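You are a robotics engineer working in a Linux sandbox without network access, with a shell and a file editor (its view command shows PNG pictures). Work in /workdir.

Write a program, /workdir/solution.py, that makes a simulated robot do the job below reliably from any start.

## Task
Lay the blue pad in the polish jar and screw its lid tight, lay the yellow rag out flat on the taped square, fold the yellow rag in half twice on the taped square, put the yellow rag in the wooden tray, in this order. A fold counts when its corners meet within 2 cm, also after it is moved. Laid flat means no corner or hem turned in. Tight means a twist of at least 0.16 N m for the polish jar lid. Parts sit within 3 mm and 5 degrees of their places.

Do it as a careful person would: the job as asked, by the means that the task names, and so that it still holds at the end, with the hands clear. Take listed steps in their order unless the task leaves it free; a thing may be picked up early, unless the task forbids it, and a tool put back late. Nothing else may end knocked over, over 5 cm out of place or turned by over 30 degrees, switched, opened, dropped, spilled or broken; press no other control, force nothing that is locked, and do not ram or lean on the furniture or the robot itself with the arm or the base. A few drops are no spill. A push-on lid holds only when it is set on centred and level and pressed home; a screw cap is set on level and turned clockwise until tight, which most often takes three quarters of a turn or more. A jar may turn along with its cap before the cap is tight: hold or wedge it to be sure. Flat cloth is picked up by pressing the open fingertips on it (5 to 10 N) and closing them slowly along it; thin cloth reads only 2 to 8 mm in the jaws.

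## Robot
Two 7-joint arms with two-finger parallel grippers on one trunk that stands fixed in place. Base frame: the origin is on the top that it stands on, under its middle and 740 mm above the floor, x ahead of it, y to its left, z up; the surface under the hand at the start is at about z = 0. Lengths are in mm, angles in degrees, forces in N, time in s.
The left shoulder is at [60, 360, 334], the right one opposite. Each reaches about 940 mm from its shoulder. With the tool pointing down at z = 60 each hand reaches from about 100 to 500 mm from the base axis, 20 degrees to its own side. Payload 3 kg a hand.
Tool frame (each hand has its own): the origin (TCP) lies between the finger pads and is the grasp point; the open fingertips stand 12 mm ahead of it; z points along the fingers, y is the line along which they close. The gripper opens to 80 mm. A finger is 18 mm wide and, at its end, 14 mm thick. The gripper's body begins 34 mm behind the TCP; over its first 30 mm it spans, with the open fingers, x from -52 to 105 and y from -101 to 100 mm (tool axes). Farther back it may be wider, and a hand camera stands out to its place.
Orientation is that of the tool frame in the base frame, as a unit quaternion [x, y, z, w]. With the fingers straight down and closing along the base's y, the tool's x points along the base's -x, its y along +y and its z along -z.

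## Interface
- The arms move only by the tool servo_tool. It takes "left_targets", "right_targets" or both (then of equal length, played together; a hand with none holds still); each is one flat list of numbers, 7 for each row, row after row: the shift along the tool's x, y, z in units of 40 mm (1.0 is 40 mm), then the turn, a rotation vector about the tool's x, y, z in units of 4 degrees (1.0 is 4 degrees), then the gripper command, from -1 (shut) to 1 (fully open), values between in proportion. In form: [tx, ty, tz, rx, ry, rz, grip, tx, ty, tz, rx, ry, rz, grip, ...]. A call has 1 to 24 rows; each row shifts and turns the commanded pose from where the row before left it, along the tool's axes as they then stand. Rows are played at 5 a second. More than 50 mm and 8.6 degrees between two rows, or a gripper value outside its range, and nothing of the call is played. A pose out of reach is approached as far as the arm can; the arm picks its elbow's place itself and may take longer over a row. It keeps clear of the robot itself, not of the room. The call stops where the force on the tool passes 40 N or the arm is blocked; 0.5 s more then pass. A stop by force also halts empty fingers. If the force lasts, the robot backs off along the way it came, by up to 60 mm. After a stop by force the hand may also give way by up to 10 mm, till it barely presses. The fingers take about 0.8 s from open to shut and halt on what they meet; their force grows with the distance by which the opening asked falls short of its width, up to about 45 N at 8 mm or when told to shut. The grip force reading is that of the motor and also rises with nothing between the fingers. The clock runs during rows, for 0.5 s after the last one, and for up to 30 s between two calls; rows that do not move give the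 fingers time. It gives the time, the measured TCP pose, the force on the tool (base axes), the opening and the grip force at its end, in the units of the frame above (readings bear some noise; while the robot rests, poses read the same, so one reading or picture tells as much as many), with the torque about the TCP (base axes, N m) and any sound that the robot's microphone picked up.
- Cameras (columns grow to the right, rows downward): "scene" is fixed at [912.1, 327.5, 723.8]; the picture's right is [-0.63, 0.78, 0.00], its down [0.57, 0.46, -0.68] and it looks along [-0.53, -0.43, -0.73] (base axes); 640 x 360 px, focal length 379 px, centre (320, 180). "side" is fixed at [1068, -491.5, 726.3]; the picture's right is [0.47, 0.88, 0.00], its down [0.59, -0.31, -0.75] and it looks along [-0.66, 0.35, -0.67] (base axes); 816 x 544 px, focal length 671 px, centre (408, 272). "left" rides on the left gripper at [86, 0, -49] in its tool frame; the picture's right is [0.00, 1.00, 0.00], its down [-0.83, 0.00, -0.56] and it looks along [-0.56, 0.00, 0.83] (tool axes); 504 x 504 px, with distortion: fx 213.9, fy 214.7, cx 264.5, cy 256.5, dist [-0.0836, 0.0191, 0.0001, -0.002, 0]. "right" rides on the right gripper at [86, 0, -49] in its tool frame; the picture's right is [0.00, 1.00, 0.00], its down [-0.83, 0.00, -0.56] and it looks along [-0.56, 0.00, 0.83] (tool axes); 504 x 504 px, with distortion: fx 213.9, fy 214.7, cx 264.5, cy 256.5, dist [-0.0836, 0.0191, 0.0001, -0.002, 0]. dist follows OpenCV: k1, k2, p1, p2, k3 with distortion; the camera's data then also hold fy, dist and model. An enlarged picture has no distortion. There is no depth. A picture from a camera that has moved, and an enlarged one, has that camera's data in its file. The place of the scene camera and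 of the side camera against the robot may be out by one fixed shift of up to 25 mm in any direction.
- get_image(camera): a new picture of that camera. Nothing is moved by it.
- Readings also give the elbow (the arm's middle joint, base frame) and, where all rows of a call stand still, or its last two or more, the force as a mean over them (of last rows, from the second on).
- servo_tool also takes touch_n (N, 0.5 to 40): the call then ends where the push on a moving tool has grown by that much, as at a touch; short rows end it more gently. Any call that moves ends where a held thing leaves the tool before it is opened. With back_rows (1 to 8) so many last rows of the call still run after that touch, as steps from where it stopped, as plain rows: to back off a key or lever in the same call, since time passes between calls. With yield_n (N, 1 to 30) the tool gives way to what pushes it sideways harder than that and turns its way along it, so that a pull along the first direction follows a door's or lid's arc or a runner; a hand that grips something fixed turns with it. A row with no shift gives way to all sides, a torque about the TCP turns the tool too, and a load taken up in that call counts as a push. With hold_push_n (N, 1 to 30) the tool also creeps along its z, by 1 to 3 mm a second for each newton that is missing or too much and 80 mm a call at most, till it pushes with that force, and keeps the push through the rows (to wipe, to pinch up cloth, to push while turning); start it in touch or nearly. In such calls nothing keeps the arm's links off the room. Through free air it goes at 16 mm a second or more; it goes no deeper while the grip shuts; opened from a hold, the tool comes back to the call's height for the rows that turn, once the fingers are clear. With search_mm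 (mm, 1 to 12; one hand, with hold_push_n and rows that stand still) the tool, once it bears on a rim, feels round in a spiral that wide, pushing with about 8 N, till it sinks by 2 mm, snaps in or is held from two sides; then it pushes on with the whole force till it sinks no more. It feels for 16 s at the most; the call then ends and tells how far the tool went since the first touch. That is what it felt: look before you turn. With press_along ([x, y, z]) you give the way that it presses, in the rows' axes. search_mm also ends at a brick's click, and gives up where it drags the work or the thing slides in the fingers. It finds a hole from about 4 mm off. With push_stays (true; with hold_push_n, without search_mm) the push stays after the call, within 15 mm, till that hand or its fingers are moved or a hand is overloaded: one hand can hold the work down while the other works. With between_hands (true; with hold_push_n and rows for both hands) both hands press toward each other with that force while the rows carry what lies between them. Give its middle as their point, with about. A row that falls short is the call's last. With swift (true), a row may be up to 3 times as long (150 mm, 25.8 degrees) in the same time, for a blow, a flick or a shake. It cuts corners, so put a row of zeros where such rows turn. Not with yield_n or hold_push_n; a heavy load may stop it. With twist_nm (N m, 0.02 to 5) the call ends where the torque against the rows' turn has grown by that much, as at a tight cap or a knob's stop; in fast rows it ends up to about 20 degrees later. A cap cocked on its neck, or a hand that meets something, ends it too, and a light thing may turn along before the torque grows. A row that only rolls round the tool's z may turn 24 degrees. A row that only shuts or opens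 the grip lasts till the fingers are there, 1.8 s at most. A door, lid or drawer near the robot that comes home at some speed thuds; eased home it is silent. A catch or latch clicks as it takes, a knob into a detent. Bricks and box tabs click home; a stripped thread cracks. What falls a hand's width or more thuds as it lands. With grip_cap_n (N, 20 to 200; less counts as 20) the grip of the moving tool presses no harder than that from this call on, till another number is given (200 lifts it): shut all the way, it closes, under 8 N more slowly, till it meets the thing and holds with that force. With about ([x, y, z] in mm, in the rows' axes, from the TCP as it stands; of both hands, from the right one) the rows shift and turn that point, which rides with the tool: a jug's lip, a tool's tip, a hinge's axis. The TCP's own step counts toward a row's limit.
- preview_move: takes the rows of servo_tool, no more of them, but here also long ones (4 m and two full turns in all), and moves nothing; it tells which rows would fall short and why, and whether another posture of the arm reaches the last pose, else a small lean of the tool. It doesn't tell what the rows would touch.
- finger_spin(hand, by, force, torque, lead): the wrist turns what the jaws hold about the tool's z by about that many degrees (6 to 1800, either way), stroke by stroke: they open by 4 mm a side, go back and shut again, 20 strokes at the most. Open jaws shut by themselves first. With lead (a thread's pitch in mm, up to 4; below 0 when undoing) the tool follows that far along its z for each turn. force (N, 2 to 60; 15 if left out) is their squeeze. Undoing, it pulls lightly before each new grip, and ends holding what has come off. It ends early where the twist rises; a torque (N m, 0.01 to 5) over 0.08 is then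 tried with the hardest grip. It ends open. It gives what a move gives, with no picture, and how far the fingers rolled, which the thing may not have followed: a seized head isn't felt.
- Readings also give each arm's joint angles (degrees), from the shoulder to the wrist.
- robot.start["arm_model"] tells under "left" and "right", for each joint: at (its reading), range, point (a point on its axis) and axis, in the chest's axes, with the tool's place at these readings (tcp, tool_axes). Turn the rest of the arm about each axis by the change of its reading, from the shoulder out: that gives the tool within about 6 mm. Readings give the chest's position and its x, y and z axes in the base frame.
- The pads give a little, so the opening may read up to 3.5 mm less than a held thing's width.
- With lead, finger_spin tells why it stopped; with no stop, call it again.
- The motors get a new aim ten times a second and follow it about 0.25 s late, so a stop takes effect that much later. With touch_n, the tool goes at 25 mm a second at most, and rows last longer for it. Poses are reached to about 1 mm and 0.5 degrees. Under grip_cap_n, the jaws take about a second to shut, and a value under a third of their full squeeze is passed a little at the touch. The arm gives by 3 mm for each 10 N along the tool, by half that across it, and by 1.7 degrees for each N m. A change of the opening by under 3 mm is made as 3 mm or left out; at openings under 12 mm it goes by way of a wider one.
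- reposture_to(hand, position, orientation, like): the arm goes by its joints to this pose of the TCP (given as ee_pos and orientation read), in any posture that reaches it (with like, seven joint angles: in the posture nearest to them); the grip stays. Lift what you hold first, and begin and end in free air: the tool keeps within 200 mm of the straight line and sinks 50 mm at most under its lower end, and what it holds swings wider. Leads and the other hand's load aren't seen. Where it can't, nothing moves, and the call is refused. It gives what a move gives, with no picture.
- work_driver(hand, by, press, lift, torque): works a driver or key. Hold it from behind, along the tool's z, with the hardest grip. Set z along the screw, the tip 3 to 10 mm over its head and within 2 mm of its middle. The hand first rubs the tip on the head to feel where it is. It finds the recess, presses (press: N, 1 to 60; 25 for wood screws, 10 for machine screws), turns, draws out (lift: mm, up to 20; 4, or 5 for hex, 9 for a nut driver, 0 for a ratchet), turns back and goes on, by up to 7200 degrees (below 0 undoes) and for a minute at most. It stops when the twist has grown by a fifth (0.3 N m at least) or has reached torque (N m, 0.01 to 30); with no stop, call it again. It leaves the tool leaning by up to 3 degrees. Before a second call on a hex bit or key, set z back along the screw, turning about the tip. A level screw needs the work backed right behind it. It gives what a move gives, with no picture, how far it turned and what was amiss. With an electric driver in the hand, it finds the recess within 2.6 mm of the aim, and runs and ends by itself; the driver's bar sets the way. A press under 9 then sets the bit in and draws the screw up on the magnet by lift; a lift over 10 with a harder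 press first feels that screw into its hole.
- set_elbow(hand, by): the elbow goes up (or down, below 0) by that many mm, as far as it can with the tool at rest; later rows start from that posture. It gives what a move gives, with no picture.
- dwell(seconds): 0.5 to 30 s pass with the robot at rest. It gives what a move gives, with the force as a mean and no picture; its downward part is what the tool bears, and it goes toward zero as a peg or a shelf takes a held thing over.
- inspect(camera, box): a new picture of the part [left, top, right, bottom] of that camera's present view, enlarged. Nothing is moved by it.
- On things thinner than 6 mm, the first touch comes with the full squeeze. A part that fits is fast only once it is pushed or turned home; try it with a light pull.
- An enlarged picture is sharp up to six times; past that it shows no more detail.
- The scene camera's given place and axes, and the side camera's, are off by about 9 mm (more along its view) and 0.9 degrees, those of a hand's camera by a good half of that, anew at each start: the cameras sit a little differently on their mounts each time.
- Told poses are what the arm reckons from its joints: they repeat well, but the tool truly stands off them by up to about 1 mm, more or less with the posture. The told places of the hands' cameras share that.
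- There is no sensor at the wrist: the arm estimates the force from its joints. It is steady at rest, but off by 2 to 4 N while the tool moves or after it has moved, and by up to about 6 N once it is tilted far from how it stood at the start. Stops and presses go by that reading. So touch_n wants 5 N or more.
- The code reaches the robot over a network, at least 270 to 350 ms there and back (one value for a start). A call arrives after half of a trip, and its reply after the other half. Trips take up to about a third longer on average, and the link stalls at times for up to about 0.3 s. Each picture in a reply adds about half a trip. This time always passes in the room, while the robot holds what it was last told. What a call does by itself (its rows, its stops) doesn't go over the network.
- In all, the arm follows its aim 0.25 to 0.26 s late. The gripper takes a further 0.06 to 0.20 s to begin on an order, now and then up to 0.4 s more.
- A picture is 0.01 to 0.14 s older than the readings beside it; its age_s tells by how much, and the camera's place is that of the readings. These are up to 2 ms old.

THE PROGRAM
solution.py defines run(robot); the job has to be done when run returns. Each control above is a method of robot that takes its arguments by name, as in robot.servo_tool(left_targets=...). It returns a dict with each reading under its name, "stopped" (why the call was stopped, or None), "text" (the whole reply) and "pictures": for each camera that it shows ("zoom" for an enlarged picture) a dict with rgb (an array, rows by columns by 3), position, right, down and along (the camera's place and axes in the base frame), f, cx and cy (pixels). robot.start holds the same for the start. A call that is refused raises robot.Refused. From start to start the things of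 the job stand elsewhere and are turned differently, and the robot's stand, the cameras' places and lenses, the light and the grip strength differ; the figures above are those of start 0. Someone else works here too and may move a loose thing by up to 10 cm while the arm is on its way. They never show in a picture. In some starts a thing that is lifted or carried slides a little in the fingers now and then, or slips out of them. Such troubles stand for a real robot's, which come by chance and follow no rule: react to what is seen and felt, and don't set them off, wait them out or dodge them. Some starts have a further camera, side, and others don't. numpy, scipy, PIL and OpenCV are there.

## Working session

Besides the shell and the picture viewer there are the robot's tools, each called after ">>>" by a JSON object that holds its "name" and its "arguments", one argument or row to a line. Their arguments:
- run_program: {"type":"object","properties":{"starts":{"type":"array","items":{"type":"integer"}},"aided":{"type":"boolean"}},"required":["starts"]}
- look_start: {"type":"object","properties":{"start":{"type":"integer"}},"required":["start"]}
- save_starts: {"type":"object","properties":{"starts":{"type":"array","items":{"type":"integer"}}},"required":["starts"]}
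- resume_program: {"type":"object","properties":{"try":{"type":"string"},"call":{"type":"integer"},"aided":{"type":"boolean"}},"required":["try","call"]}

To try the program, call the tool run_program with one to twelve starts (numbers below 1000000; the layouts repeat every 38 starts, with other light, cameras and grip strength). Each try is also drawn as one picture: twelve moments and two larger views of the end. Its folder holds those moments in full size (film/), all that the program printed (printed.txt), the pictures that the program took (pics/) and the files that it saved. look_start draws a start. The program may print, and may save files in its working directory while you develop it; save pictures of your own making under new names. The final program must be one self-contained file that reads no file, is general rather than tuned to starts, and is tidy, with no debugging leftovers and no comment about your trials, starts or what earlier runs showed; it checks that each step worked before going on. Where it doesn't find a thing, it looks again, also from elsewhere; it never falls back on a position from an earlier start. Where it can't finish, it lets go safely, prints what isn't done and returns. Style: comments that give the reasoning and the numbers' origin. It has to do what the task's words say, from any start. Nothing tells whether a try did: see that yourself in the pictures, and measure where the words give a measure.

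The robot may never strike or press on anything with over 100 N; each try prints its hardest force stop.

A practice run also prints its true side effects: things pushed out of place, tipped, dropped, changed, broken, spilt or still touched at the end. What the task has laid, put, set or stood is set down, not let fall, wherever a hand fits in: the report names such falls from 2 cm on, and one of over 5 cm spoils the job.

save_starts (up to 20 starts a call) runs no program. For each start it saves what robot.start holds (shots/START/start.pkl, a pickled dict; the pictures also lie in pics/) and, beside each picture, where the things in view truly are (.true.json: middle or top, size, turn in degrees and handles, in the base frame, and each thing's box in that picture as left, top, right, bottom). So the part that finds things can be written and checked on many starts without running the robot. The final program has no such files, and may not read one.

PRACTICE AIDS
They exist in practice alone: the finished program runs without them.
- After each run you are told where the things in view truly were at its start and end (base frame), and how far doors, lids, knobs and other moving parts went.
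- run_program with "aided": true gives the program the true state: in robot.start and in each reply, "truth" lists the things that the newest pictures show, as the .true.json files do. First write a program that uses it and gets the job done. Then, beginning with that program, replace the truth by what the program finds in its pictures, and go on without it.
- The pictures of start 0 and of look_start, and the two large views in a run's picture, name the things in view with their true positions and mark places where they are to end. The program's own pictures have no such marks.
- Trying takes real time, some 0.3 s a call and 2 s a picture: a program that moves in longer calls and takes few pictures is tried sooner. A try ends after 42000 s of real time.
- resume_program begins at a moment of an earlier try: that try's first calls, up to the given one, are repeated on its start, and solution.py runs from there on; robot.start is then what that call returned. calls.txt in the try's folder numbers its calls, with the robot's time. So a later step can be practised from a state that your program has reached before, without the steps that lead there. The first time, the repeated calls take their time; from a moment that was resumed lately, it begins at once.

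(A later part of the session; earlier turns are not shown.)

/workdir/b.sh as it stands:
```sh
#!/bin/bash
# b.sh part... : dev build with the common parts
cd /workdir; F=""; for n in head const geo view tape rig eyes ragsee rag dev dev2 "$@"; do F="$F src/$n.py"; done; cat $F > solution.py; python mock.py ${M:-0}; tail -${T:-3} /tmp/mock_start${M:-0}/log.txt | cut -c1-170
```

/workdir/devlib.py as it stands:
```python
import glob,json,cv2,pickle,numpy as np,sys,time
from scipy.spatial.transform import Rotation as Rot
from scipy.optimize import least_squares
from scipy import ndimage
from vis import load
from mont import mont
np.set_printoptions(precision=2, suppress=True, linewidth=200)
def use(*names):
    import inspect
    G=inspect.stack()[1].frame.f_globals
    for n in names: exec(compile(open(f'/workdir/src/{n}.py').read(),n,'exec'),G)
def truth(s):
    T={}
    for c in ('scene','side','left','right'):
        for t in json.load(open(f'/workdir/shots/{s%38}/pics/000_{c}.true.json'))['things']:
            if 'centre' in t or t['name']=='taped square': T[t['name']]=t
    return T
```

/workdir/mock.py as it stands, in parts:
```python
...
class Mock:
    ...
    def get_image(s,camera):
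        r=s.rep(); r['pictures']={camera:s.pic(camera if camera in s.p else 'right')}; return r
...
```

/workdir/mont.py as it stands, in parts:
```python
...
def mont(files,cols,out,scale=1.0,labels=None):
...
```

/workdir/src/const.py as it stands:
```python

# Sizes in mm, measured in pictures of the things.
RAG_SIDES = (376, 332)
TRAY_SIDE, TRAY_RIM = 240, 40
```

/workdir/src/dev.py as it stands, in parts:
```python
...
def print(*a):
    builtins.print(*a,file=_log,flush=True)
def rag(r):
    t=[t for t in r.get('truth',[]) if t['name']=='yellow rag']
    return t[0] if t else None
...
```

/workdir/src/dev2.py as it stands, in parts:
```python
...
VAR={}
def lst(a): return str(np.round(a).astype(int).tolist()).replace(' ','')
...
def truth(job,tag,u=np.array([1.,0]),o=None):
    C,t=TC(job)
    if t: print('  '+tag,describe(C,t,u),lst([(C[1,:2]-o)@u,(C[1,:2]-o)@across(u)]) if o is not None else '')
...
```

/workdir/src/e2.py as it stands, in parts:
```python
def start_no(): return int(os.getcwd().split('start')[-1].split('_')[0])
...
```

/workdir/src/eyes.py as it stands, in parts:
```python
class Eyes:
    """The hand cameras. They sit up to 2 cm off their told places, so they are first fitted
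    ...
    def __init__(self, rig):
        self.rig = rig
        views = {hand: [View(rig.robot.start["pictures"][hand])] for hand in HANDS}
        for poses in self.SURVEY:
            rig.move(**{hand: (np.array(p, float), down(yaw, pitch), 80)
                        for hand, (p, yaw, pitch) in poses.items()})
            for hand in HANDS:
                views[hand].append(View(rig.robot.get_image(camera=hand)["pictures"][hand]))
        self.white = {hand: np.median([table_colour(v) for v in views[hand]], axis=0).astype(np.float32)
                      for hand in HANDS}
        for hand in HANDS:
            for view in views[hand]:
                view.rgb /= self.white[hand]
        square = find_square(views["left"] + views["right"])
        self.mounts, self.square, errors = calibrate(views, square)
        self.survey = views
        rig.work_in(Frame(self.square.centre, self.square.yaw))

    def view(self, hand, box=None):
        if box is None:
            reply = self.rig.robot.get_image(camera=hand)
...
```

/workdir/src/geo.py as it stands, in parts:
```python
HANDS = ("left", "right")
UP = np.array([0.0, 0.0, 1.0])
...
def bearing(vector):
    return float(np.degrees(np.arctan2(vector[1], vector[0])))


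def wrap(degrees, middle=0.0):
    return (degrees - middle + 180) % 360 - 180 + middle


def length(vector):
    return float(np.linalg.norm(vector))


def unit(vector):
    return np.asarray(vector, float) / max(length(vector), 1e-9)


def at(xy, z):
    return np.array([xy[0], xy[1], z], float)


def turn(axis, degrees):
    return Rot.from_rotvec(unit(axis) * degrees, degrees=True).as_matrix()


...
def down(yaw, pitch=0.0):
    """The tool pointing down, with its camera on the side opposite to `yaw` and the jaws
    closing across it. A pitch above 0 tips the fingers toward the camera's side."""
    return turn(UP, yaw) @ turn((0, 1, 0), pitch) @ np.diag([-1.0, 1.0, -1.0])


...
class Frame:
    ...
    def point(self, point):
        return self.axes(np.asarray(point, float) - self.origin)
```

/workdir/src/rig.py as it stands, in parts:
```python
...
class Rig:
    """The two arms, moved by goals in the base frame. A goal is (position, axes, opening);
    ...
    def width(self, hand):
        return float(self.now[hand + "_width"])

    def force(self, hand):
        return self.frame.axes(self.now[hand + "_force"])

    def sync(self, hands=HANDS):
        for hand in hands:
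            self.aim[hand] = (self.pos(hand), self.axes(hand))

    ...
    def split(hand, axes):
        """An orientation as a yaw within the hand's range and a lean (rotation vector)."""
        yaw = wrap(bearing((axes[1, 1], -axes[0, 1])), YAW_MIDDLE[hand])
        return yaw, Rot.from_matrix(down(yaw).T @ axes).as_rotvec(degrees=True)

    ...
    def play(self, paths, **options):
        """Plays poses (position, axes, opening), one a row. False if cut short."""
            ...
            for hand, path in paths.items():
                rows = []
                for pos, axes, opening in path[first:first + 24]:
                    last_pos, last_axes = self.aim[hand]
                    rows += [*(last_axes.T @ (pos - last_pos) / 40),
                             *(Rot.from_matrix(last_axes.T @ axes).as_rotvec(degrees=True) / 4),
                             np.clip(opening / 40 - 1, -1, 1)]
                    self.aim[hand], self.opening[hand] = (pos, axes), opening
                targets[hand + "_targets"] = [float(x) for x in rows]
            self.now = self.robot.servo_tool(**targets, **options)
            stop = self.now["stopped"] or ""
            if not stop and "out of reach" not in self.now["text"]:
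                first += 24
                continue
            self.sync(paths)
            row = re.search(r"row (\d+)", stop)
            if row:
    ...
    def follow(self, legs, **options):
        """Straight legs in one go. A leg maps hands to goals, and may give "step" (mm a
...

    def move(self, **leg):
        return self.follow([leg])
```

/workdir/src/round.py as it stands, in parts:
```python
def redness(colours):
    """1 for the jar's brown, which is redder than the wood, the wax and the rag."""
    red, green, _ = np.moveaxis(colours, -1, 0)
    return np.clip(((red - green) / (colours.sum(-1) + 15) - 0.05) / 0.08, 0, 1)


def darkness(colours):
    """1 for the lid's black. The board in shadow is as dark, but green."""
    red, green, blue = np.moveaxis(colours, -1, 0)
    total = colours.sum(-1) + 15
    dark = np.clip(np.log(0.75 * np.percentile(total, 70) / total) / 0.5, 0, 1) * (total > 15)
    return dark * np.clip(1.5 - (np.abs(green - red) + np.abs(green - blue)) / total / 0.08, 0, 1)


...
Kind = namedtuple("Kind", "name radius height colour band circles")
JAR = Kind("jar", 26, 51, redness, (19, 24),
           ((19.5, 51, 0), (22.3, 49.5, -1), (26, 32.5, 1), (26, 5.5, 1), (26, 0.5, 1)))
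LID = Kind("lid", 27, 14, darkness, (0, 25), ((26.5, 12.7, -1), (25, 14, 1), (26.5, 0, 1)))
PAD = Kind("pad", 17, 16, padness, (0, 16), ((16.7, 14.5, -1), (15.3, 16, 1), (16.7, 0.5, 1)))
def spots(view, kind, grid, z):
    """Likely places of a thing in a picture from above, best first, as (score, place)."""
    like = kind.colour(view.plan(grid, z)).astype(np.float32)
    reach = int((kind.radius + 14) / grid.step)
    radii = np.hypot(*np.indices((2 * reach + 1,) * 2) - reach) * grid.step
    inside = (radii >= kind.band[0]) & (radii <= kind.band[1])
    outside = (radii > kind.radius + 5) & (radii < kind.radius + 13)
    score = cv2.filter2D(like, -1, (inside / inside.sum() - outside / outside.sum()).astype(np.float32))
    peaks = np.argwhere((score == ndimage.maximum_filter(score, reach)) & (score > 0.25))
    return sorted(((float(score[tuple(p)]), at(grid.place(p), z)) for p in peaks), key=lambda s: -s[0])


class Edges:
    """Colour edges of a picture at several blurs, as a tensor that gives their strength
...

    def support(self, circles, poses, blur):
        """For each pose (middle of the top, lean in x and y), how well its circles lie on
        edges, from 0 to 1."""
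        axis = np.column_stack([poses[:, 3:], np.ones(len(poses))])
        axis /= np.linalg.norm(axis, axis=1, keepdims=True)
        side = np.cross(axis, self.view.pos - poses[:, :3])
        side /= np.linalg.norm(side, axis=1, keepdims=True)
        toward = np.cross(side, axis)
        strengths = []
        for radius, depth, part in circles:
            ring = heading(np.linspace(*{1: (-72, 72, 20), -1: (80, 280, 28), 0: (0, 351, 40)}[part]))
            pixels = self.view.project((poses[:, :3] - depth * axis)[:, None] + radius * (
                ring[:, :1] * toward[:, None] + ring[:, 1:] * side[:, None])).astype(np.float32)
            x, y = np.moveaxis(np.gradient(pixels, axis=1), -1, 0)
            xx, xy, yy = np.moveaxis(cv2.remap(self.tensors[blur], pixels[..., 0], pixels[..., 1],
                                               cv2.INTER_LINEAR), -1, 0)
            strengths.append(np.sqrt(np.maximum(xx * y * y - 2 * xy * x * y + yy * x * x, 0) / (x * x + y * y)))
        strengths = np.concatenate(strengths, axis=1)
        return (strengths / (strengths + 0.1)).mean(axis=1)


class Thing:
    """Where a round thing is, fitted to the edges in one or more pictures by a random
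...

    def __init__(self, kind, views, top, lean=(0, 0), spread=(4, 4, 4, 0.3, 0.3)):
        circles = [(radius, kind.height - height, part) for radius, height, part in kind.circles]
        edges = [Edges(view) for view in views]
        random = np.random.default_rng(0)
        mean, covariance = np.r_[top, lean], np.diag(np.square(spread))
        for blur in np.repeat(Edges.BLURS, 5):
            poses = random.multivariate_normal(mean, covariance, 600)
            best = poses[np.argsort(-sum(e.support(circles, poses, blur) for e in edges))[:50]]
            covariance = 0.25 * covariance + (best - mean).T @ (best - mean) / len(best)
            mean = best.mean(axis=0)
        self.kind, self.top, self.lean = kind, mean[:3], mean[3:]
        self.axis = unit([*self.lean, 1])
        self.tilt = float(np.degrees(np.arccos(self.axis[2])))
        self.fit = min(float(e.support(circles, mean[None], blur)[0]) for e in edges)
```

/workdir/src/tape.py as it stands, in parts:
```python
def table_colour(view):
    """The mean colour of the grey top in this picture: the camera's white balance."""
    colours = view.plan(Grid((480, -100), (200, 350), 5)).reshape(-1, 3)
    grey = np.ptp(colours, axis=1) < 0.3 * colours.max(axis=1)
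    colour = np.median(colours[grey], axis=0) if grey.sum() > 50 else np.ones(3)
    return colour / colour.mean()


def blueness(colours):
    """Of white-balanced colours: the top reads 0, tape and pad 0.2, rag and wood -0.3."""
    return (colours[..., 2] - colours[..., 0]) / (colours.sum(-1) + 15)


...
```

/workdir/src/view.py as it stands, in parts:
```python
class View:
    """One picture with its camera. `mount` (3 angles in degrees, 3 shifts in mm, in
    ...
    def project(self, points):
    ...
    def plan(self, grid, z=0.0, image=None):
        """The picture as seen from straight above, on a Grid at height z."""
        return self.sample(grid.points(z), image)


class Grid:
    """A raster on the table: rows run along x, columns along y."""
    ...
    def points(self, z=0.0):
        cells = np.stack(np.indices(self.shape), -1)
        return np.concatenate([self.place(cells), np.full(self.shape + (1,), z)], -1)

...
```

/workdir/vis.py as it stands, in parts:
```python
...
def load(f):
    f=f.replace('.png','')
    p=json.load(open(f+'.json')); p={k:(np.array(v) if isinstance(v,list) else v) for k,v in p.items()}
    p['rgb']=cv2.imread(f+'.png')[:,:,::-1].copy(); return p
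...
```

View /tmp/a.png

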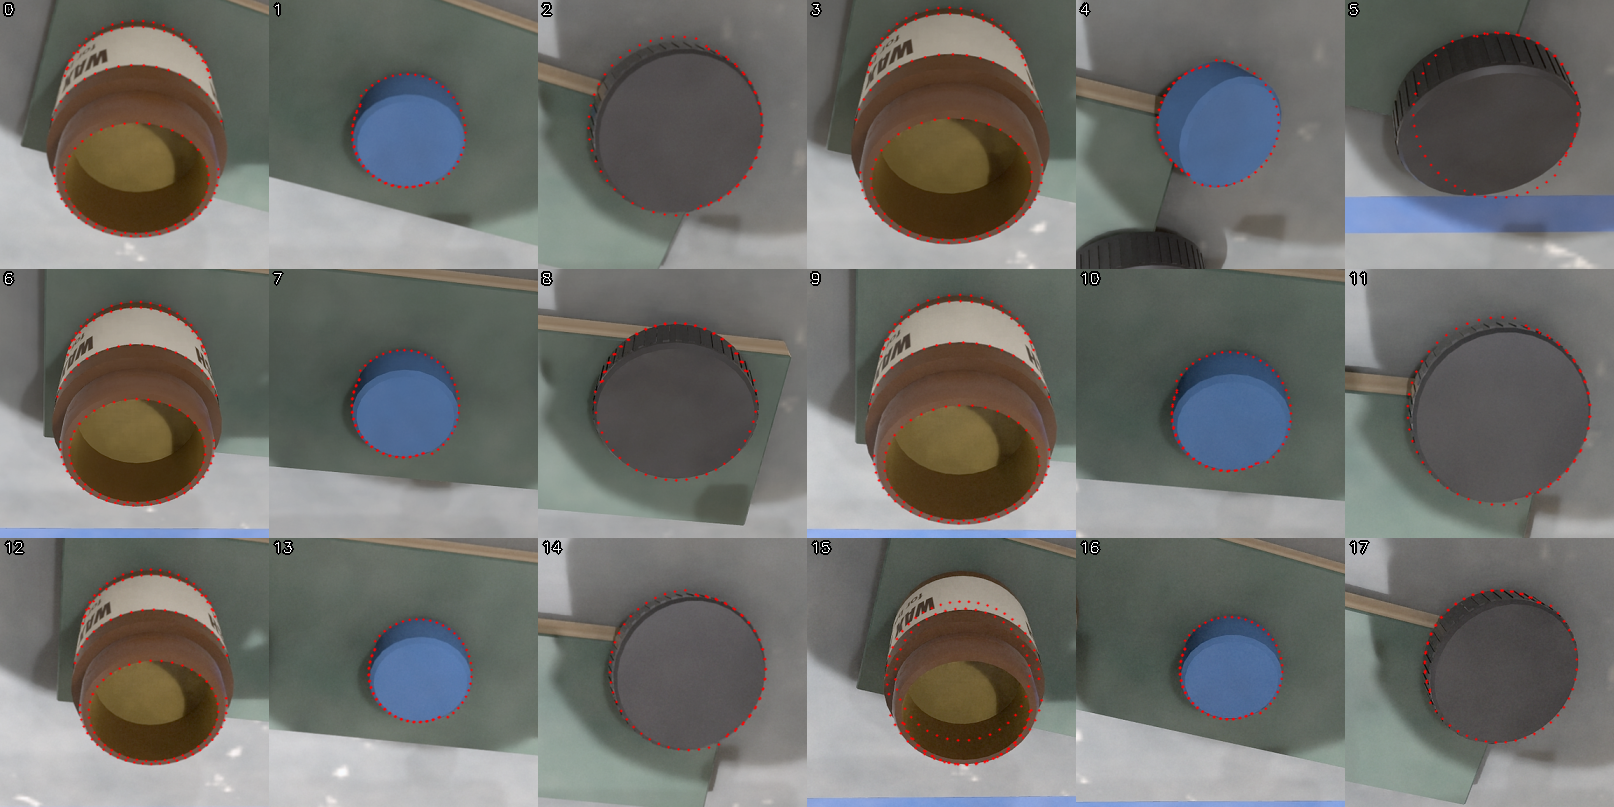

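```bash
cd /workdir; python - <<'E'
import re
p='src/rig.py'; s=open(p).read()
s=s.replace('''targets[hand + "_targets"] = [float(x) for x in rows]''','''targets[hand + "_targets"] = np.round(rows, 6).tolist()''')
s=s.replace('''    def move(self, **leg):
        return self.follow([leg])
''','''    def move(self, **leg):
        return self.follow([leg])

    def roll(self, hand, by, step=22.0, **options):
        """Turns a hand about its own axis, clockwise from above. Such rows may be 24 degrees."""
        pos, axes = self.aim[hand]
        count = max(int(np.ceil(abs(by) / step)), 1)
        return self.play({hand: [(pos, axes @ turn(UP, by * (i + 1) / count), self.opening[hand])
                                 for i in range(count)]}, **options)
''')
open(p,'w').write(s)
p='src/round.py'; s=open(p).read()
s=s.replace('''def redness(colours):
    """1 for the jar's brown, which is redder than the wood, the wax and the rag."""
    red, green, _ = np.moveaxis(colours, -1, 0)
    return np.clip(((red - green) / (colours.sum(-1) + 15) - 0.05) / 0.08, 0, 1)
''','''def warmth(colours):
    """1 for the jar's brown, its label and its wax; 0 for the top and the board."""
    return np.clip((-blueness(colours) - 0.04) / 0.08, 0, 1)


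def greenness(colours):
    red, green, blue = np.moveaxis(colours, -1, 0)
    return (green - np.maximum(red, blue)) / (red + green + blue + 15)
''').replace('26, 51, redness, (19, 24)','26, 51, warmth, (0, 24)')
open(p,'w').write(s)
E
python - <<'E'
import os; os.chdir('/workdir')
from t_jar import *
ims=[]
for s in S:
    T=truth(s); O=View(load(f'runs/033_start{s}/pics/002_left.png')); wh=table_colour(O).astype('f4'); O.rgb/=wh
    G=Grid((540,150),(200,180),1.5); c=np.array(T['polish jar']['centre'])
    print(s,[(round(a,2),int(length(p[:2]-c[:2]))) for a,p in spots(O,JAR,G,50)[:3]], 'green',np.round(greenness(cv2.blur(O.plan(Grid(T['polish board']['centre'],10),12),(3,3))).max(),3))
    P=O.plan(G,12); g=cv2.GaussianBlur(greenness(P),(0,0),1.5)
    ims+=[P.clip(0,255).astype('u1')[:,:,::-1],cv2.cvtColor((g*255/.06).clip(0,255).astype('u1'),cv2.COLOR_GRAY2BGR),cv2.cvtColor((darkness(P)*255).astype('u1'),cv2.COLOR_GRAY2BGR)]
mont(ims,9,'/tmp/a.png',.7)
E
```

```text
0 [(0.98, 2), (0.82, 218)] green -0.169
1 [(0.93, 11), (0.71, 226)] green 0.025
2 [(0.93, 4), (0.61, 205)] green -0.161
3 [(0.81, 10), (0.76, 198)] green -0.044
4 [(0.88, 5), (0.59, 217)] green -0.077
5 [(0.92, 8), (0.58, 211), (0.5, 190)] green 0.011
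6 [(0.73, 178), (0.71, 5)] green -0.136
7 [(0.87, 5), (0.82, 212)] green -0.127
8 [(0.89, 0), (0.83, 225)] green -0.166
10 [(1.0, 2), (0.82, 199)] green -0.156
13 [(0.98, 1), (0.8, 200)] green -0.164
14 [(0.89, 5), (0.8, 207)] green -0.145
```

View /tmp/a.png

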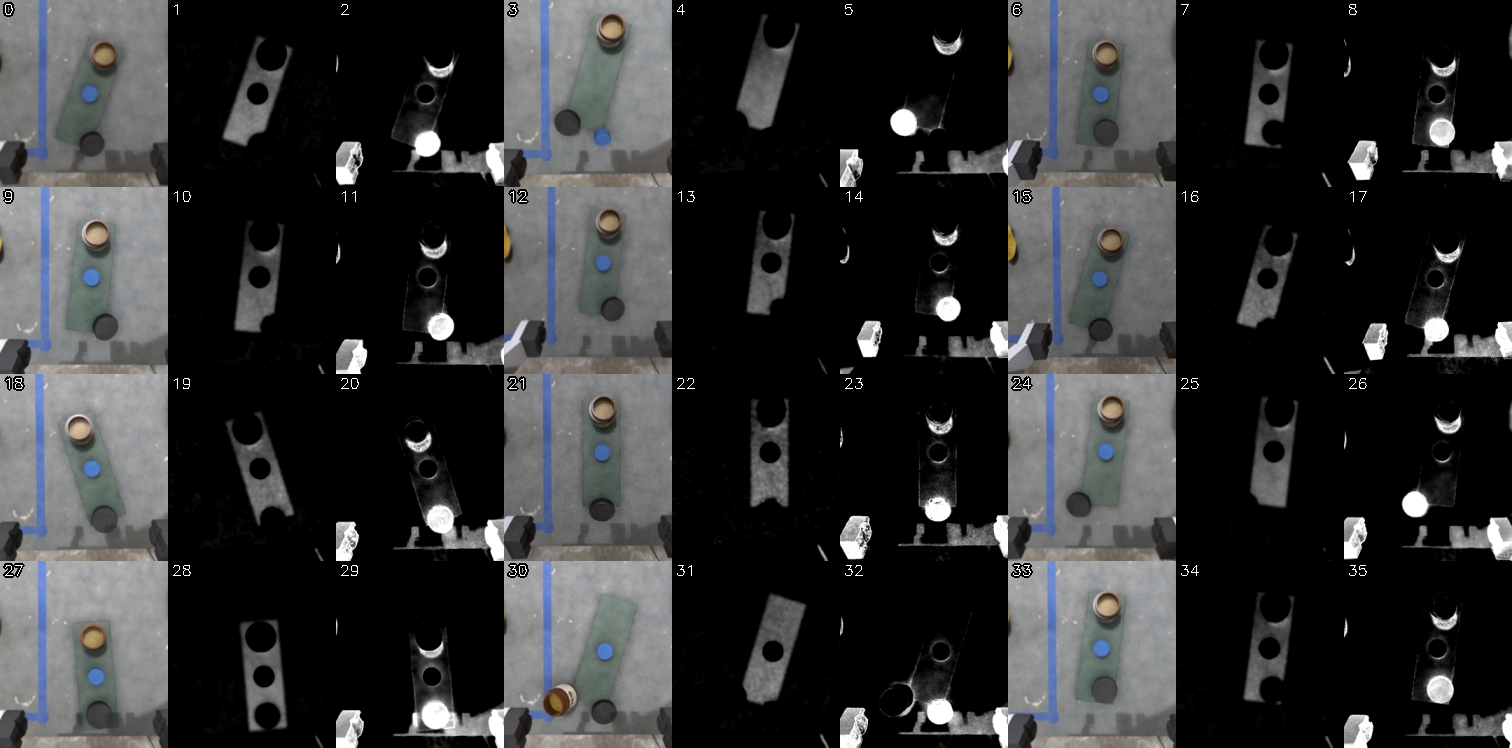

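```bash
cd /workdir; python - <<'E'
p='src/round.py'; s=open(p).read()
s=s.replace('''    peaks = np.argwhere((score == ndimage.maximum_filter(score, reach)) & (score > 0.25))
    return sorted(((float(score[tuple(p)]), at(grid.place(p), z)) for p in peaks), key=lambda s: -s[0])
''','''    score = np.pad(cv2.GaussianBlur(score, (0, 0), 2)[reach:-reach, reach:-reach], reach)
    peaks = np.argwhere((score == ndimage.maximum_filter(score, 2 * reach)) & (score > 0.3))
    return [at(grid.place(p), z) for p in sorted(peaks, key=lambda p: -score[tuple(p)])]


def find_board(view, grid):
    """The places on the grid that the green board covers, and how far in each lies."""
    green = cv2.GaussianBlur(greenness(view.plan(grid, BOARD_TOP)), (0, 0), 1.5) > 0.012
    labels, count = ndimage.label(ndimage.binary_opening(green, iterations=3))
    mask = np.zeros(grid.shape, np.uint8)
    if count:
        cells = np.argwhere(labels == 1 + np.bincount(labels.ravel())[1:].argmax())
        box = cv2.boxPoints(cv2.minAreaRect(cells[:, ::-1].astype(np.float32)))
        cv2.fillConvexPoly(mask, np.round(box).astype(np.int32), 1)
    return grid.place(np.argwhere(mask)), ndimage.distance_transform_edt(mask)[mask > 0] * grid.step
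''').replace('best first, as (score, place)."""','best first."""')
s=s.replace('''    def __init__(self, kind, views, top, lean=(0, 0), spread=(4, 4, 4, 0.3, 0.3)):
        circles = [(radius, kind.height - height, part) for radius, height, part in kind.circles]
        edges = [Edges(view) for view in views]
        random = np.random.default_rng(0)
        mean, covariance = np.r_[top, lean], np.diag(np.square(spread))
        for blur in np.repeat(Edges.BLURS, 5):
            poses = random.multivariate_normal(mean, covariance, 600)
            best = poses[np.argsort(-sum(e.support(circles, poses, blur) for e in edges))[:50]]
            covariance = 0.25 * covariance + (best - mean).T @ (best - mean) / len(best)
            mean = best.mean(axis=0)
        self.kind, self.top, self.lean = kind, mean[:3], mean[3:]
        self.axis = unit([*self.lean, 1])
        self.tilt = float(np.degrees(np.arccos(self.axis[2])))
        self.fit = min(float(e.support(circles, mean[None], blur)[0]) for e in edges)
''','''    def __init__(self, kind, views, top):
        edges = [Edges(view) for view in views]
        random = np.random.default_rng(0)
        found = []
        for leaning in (0.05, 0.3):  # once as if it stood level, once as if it leant on something
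            mean, covariance = np.r_[top, 0, 0], np.diag(np.square([4, 4, 6, leaning, leaning]))
            for blur in np.repeat(Edges.BLURS, 5):
                poses = random.multivariate_normal(mean, covariance, 600)
                best = poses[np.argsort(-sum(e.support(kind, poses, blur) for e in edges))[:50]]
                covariance = 0.25 * covariance + (best - mean).T @ (best - mean) / len(best)
                mean = best.mean(axis=0)
            found.append(([float(e.support(kind, mean[None])[0]) for e in edges], mean))
        fits, self.pose = max(found, key=lambda f: sum(f[0]))
        self.kind, self.fit, self.top, self.axis = kind, min(fits), self.pose[:3], unit([*self.pose[3:], 1])
        self.tilt = float(np.degrees(np.arccos(self.axis[2])))
''').replace('def support(self, circles, poses, blur):','def support(self, kind, poses, blur=BLURS[-1]):').replace('for radius, depth, part in circles:','for radius, height, part in kind.circles:').replace('(poses[:, :3] - depth * axis)','(poses[:, :3] - (kind.height - height) * axis)')
open(p,'w').write(s)
p='src/const.py'; s=open(p).read()
s=s.replace('TRAY_SIDE, TRAY_RIM = 240, 40','TRAY_SIDE, TRAY_RIM = 240, 40\nBOARD_TOP = 12')
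open(p,'w').write(s)
p='src/eyes.py'; s=open(p).read()
s=s.replace('''        self.survey = views
''','''        self.survey = views
        self.lenses = {hand: views[hand][-1] for hand in HANDS}
        for hand, lens in self.lenses.items():  # from here on in the tool's frame
            lens.pos, lens.axes = (lens.pos - rig.pos(hand)) @ rig.axes(hand), rig.axes(hand).T @ lens.axes
''')
s=s.rstrip()+'''

    def close_view(self, hand, point, half):
        """An enlarged picture of what lies within `half` of a point."""
        lens, local = self.lenses[hand], (point - self.rig.pos(hand)) @ self.rig.axes(hand)
        pixel, reach = lens.project(local), half * lens.focal[0] / length(local - lens.pos)
        return self.view(hand, np.clip([*(pixel - reach), *(pixel + reach)], 0, 503))


'''
open(p,'w').write(s)
E
echo >> src/round.py; echo >> src/round.py
cat > src/polish.py <<'E'
class Polish:
    """The pad, the jar and its lid: the left hand's work, in the frame of the taped square."""

    # Camera places and yaws for a look from above; the first shows the bench's left part.
    LOOKOUTS = (((20, 320), 0), ((-70, 380), -50), ((20, 120), 20))
    TIPS = 12  # the fingertips' lead on the TCP

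    def __init__(self, rig, eyes):
        self.rig, self.eyes = rig, eyes
        self.places = {}

    def overlook(self, xy, yaw):
        axes, grid = down(yaw, 18), Grid(xy, 270, 1.5)
        self.rig.move(left=(at(xy, 350) - axes @ self.eyes.lenses["left"].pos, axes))
        view = self.eyes.view("left")
        keep(self, "over", [view])  #dev
        self.places = {kind: spots(view, kind, grid, BOARD_TOP + kind.height) for kind in (JAR, PAD, LID)}
        self.board, self.inset = find_board(view, grid)

    def examine(self, kind, top, yaws=None):
        """Fits a thing to pictures from all round it, in which the camera's errors cancel."""
        rig = self.rig
        yaws = yaws or sorted((45, -45, -135, -225), reverse=rig.yaw("left") > -90)
        rig.move(left=(at(top, max(top[2] + 72, 105)), down(yaws[0])))
        views = []
        for yaw in yaws:
            if views:
                rig.roll("left", rig.yaw("left") - yaw)
            views.append(self.eyes.close_view("left", top - UP * kind.height / 2, 55))
        thing = Thing(kind, views, top)
        keep(self, kind.name, views, thing, top)  #dev
        self.places[kind] = [thing.top]
        return thing

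    def grip_pose(self, thing, depth, opening):
        """The TCP and axes for a grip along the thing's axis with the fingertips `depth` under
        its top, at the yaw that best keeps fingers and gripper off what lies around."""
        tcp = thing.top + thing.axis * (self.TIPS - depth)
        lean = turn(np.cross(UP, thing.axis), thing.tilt)
        table = Grid(tcp, 130, 4).points().reshape(-1, 3)
        around = [table, np.column_stack([self.board, np.full(len(self.board), BOARD_TOP)])[::7]]
        around += [Grid(places[0], kind.radius, 3).points(places[0][2]).reshape(-1, 3)
                   for kind, places in self.places.items() if places and kind is not thing.kind]
        around = np.concatenate(around)

        def cost(yaw):
            x, y, z = ((around - tcp) @ lean @ down(yaw)).T
            fingers = (np.abs(x) < 13) & (np.abs(np.abs(y) - opening / 2 - 8) < 13) & (z < self.TIPS + 1)
            body = (x > -55) & (x < 108) & (np.abs(y) < 103) & (z < -31)
            # On a leaning thing the camera goes to the high side and the jaws lie level.
            askew = thing.tilt * abs(wrap(yaw - bearing(thing.axis)))
            return 50 * fingers.sum() + 10 * body.sum() + askew / 10 + abs(yaw - self.rig.yaw("left")) / 5

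        return tcp, lean @ down(min(np.arange(-250, 51, 5), key=cost))

    def take(self, thing, depth, squeeze):
        rig = self.rig
        opening = min(2 * thing.kind.radius + 18, 80)
        tcp, axes = self.grip_pose(thing, depth, opening)
        rig.follow([dict(left=(at(tcp + 50 * thing.axis, rig.aim["left"][0][2]), axes, opening)),
                    dict(left=(tcp + 50 * thing.axis,))])
        view = self.eyes.close_view("left", thing.top - UP * thing.kind.height / 2, 55)
        print("   last look %.2f" % Edges(view).support(thing.kind, thing.pose[None])[0], "yaw %d" % rig.yaw("left"))  #dev
        keep(self, "last", [view])  #dev
        rig.move(left=(tcp + (depth + 8) * thing.axis,), step=20)
        if rig.follow([dict(left=(tcp,), step=5)], touch_n=10):
            rig.move(left=(None, None, squeeze))
        state(self, "gripped")  #dev
        rig.follow([dict(left=(tcp + 15 * thing.axis,), step=8), dict(left=(at(tcp, 105), down(rig.yaw("left"))))])
        state(self, "lifted", False)  #dev

    def release(self, opening):
        """Takes the push off (the arm gives 0.3 mm a newton) and opens gently."""
        rig = self.rig
        rig.sync(["left"])
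        eased = rig.pos("left") + UP * 0.3 * max(rig.force("left")[2], 0)
        rig.follow([dict(left=(eased,), rest=1), dict(left=(None, None, rig.width("left") + 4)),
                    dict(left=(None, None, opening), rest=1)])
        rig.sync(["left"])

    def stand_jar(self, jar):
        """Stands the jar on a free part of the board."""
        rig = self.rig
        room = np.minimum(self.inset - 30, self.board[:, 1] - 275)
        for kind in (PAD, LID):
            for place in self.places[kind][:1]:
                room = np.minimum(room, np.linalg.norm(self.board - place[:2], axis=1) - 75)
        spot = self.board[room.argmax()]
        print("   stand at", spot, room.max())  #dev
        self.take(jar, 27, 0)
        z = BOARD_TOP + JAR.height - 27 + self.TIPS
        rig.follow([dict(left=(at(spot, 105),)), dict(left=(at(spot, z + 8),), step=20)])
        rig.follow([dict(left=(at(spot, z - 4),), step=2)], touch_n=8)
        self.release(72)
        rig.move(left=(at(spot, 120),), step=25)
        return self.examine(JAR, at(spot, BOARD_TOP + JAR.height))

    def lay_pad(self, pad, jar):
        rig = self.rig
        self.take(pad, 8, VAR["squeeze"])
        rig.move(left=(jar.top + 72 * UP,))
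        view = self.eyes.close_view("left", jar.top - UP * 25, 55)
        print("   jar look %.2f" % Edges(view).support(JAR, jar.pose[None])[0])  #dev
        rig.move(left=(jar.top + 26 * UP,), step=25)
        rig.follow([dict(left=(jar.top + (self.TIPS + 2) * UP,), step=4)], touch_n=10)
        state(self, "over the jar", False)  #dev
        rig.follow([dict(left=(None, None, 42), rest=2), dict(left=(jar.top + 72 * UP,), step=20)])
        keep(self, "padin", [self.eyes.close_view("left", jar.top - UP * 25, 55)])  #dev
        state(self, "laid")  #dev

    def put_lid(self, lid, jar):
        rig = self.rig
        self.take(lid, 11, 0)
        rig.move(left=(at(lid.top, 135),))
        jar = self.examine(JAR, jar.top, (-215, -125, -35, 55))
        goal = jar.top + [VAR["off"], 0, 0]
        rig.follow([dict(left=(goal + 24 * UP,), step=25), dict(left=(goal + 17 * UP,), step=4),
                    dict(left=(goal + 10.5 * UP,), step=1.5, rest=3)])
        state(self, "set on")  #dev
        if rig.pos("left")[2] > jar.top[2] + 12:
            rig.play({"left": [(*rig.aim["left"], 0)] * 3}, hold_push_n=10, search_mm=4)
            rig.sync(["left"])
            print("   search", [l[:150] for l in rig.now["text"].split("\n") if not re.match("left|right|chest|time", l)])  #dev
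            state(self, "searched")  #dev
        return jar

    def regrip(self, jar):
        rig = self.rig
        z = max(rig.pos("left")[2], jar.top[2] + 4.5)
        self.release(66)
        rig.roll("left", rig.yaw("left") - 55)
        rig.follow([dict(left=(at(jar.top, z), down(55)), rest=1), dict(left=(None, None, 0))])


E
cat > src/dev3.py <<'E'
import pickle
NAMES={'jar':'polish jar','pad':'blue polish pad','lid':'polish jar lid'}
def true_things(job,r):
    return {k:(job.rig.frame.point(t['centre']),t['yaw'],t['tilt']) for k,n in NAMES.items() for t in r.get('truth',[]) if t['name']==n and 'centre' in t}
def f1(a): return str(np.round(np.asarray(a,float),1).tolist()).replace(' ','')
def keep(job,tag,views,thing=None,top=None):
    T=true_things(job,job.eyes.reply); n=len([f for f in os.listdir('.') if f.startswith('keep')])
    D=[dict(v.__dict__,rgb=v.rgb.clip(0,255).round().astype('u1')) for v in views]
    pickle.dump(dict(views=D,T=T,top=top,pose=thing.pose if thing else None),open('keep%02d_%s.pkl'%(n,tag),'wb'))
    if thing:
        c=thing.top-thing.axis*thing.kind.height/2; t=T.get(tag)
        print('SAW t%d'%job.rig.now['time'],tag,f1(thing.top),'tilt %.1f fit %.2f'%(thing.tilt,thing.fit),*(('err',f1(c-t[0]),'true tilt',t[2]) if t else ()))
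def state(job,tag,look=True):
    g=job.rig; r=g.now; s=''
    if look:
        T=true_things(job,g.robot.get_image(camera='left'))
        if 'jar' in T:
            j=T['jar']; s='jar%s y%d t%d'%(lst(j[0]),j[1],j[2])+''.join(' %s%s y%d t%d'%(k,lst(T[k][0]-j[0]),wrap(T[k][1]-j[1]),T[k][2]) for k in ('pad','lid') if k in T and length(T[k][0]-j[0])<60)
    print('  %s t%d'%(tag,r['time']),f1(g.pos('left')),'F'+lst(g.force('left')),'M%.2f w%.1f g%d'%(r['left_moment'][2],g.width('left'),r['left_finger_force']),s)
E
cat > src/m27.py <<'E'
STARTS=[0,1,2,4,6,7,8,9,13,16,26,32]
def main(robot):
    k=STARTS.index(start_no())
    VAR.update(squeeze=(27,24)[k%2],off=(0,0,2)[k%3],push=(20,28)[k//2%2])
    print('VAR',*['%s=%s'%x for x in VAR.items()])
    g=Rig(robot); e=Eyes(g); p=Polish(g,e)
    g.move(right=(np.array([-30.,-200,300]),down(60)))
    p.overlook(*p.LOOKOUTS[0])
    if 'mock' in os.getcwd(): p.places={JAR:[at((0,300),63)],PAD:[at((80,300),28)],LID:[at((160,300),26)]}; p.board=np.random.rand(99,2)*99; p.inset=np.ones(99)
    print('spots',{k.name:lst(v[:3]) for k,v in p.places.items()})
    def find(kind):
        t=p.examine(kind,p.places[kind][0])
        tt=true_things(p,e.reply).get(kind.name)
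        if 'mock' not in os.getcwd() and (tt is None or length(t.top-t.axis*kind.height/2-tt[0])>4):
            p.overlook(*p.LOOKOUTS[0]); t=p.examine(kind,p.places[kind][0])
        return t
    jar=find(JAR)
    if jar.tilt>5: jar=p.stand_jar(jar)
    p.lay_pad(find(PAD),jar)
    jar=p.put_lid(find(LID),jar)
    for i in range(2):
        if i: p.regrip(jar); state(p,'regrip',False)
        g.roll('left',305,13,hold_push_n=VAR['push'],twist_nm=0.45); state(p,'stroke')
    p.regrip(jar)
    for nm in (0.5,0.12,0.16,0.2,0.25,0.3,0.4):
        g.sync(['left']); g.roll('left',36,4,hold_push_n=VAR['push'],twist_nm=nm); state(p,'twist %.2f'%nm,nm in (0.5,0.4))
    p.release(66); g.move(left=(at(jar.top,140),),step=20); state(p,'clear')
    p.examine(LID,jar.top+4*UP)
    g.move(left=(None,down(0))); g.roll('left',20,4)
    for nm in (0.08,0.12,0.16): g.roll('left',36,4,twist_nm=nm); state(p,'air %.2f'%nm,False)
E
sed -i 's/eyes ragsee rag dev dev2/eyes round polish ragsee rag dev dev2 dev3/' b.sh; T=30 ./b.sh m27
```

```text
mock ok 125 calls 183 s
  lifted t40 [18.4,177.8,105.0] F[0,0,0] M0.00 w3.0 g1 
SAW t54 jar [154.6,177.3,25.1] tilt 66.8 fit 0.20 err [159.4,-173.5,-23.0] true tilt 0
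SAW t61 pad [116.0,188.1,1.8] tilt 47.2 fit 0.44 err [53.4,-109.6,-23.7] true tilt 0
   last look 0.21 yaw -115
  gripped t72 [115.9,185.1,4.5] F[0,0,0] M0.00 w27.0 g1 jar[-12,329,38] y161 t0
  lifted t74 [115.9,185.1,105.0] F[0,0,0] M0.00 w27.0 g1 
   jar look 0.20
  over the jar t78 [154.6,177.3,39.1] F[0,0,0] M0.00 w27.0 g1 
  laid t80 [154.6,177.3,97.1] F[0,0,0] M0.00 w42.0 g1 jar[-12,329,38] y161 t0
SAW t89 lid [179.0,199.9,-5.1] tilt 79.0 fit 0.27 err [10.6,-115.5,-22.4] true tilt 20
   last look 0.06 yaw -142
  gripped t101 [178.9,200.9,-4.9] F[0,0,0] M0.00 w3.0 g1 jar[-12,329,38] y161 t0
  lifted t104 [178.9,200.9,105.0] F[0,0,0] M0.00 w3.0 g1 
SAW t113 jar [160.6,165.5,-15.4] tilt 70.6 fit 0.32 err [197.0,-161.9,-61.8] true tilt 0
  set on t117 [160.6,165.5,-4.9] F[0,0,0] M0.00 w3.0 g1 jar[-12,329,38] y161 t0
  stroke t122 [160.6,165.5,-4.9] F[0,0,0] M0.00 w3.0 g1 jar[-12,329,38] y161 t0
  regrip t129 [160.6,165.6,-4.9] F[0,0,0] M0.00 w3.0 g1 
  stroke t135 [160.6,165.6,-4.9] F[0,0,0] M0.00 w3.0 g1 jar[-12,329,38] y161 t0
  twist 0.50 t144 [160.6,165.5,-4.9] F[0,0,0] M0.00 w3.0 g1 jar[-12,329,38] y161 t0
  twist 0.12 t147 [160.6,165.5,-4.9] F[0,0,0] M0.00 w3.0 g1 
  twist 0.16 t149 [160.6,165.5,-4.9] F[0,0,0] M0.00 w3.0 g1 
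  twist 0.20 t152 [160.6,165.5,-4.9] F[0,0,0] M0.00 w3.0 g1 
  twist 0.25 t155 [160.6,165.5,-4.9] F[0,0,0] M0.00 w3.0 g1 
  twist 0.30 t157 [160.6,165.5,-4.9] F[0,0,0] M0.00 w3.0 g1 
  twist 0.40 t160 [160.6,165.5,-4.9] F[0,0,0] M0.00 w3.0 g1 jar[-12,329,38] y161 t0
  clear t164 [160.6,165.6,140.0] F[0,0,0] M0.00 w66.0 g1 jar[-12,329,38] y161 t0
SAW t171 lid [175.4,162.7,-2.5] tilt 88.7 fit 0.47 err [12.8,-145.5,-18.6] true tilt 20
  air 0.08 t177 [160.6,165.6,105.0] F[0,0,0] M0.00 w66.0 g1 
  air 0.12 t180 [160.6,165.6,105.0] F[0,0,0] M0.00 w66.0 g1 
  air 0.16 t183 [160.6,165.6,105.0] F[0,0,0] M0.00 w66.0 g1 solution.py:520: RuntimeWarning: invalid value encountered in divide
  strengths.append(np.sqrt(np.maximum(xx * y * y - 2 * xy * x * y + yy * x * x, 0) / (x * x + y * y)))
```

```bash
cd /workdir; python - <<'E'
p='src/m27.py'; s=open(p).read()
s=s.replace("""t=p.examine(kind,p.places[kind][0])
        return t""","""t=p.examine(kind,p.places[kind][0]); tt=true_things(p,e.reply).get(kind.name)
            assert length(t.top-t.axis*kind.height/2-tt[0])<5
        return t""")
open(p,'w').write(s)
p='src/round.py'; s=open(p).read()
s=s.replace("""            strengths.append(np.sqrt(np.maximum(xx * y * y - 2 * xy * x * y + yy * x * x, 0) / (x * x + y * y)))""","""            energy = np.maximum(xx * y * y - 2 * xy * x * y + yy * x * x, 0)
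            strengths.append(np.sqrt(energy / (x * x + y * y + 1e-6)))""")
open(p,'w').write(s)
E
T=1 ./b.sh m27
```

```text
mock ok 124 calls 182 s
  air 0.16 t182 [160.9,167.7,105.0] F[0,0,0] M0.00 w66.0 g1 
```

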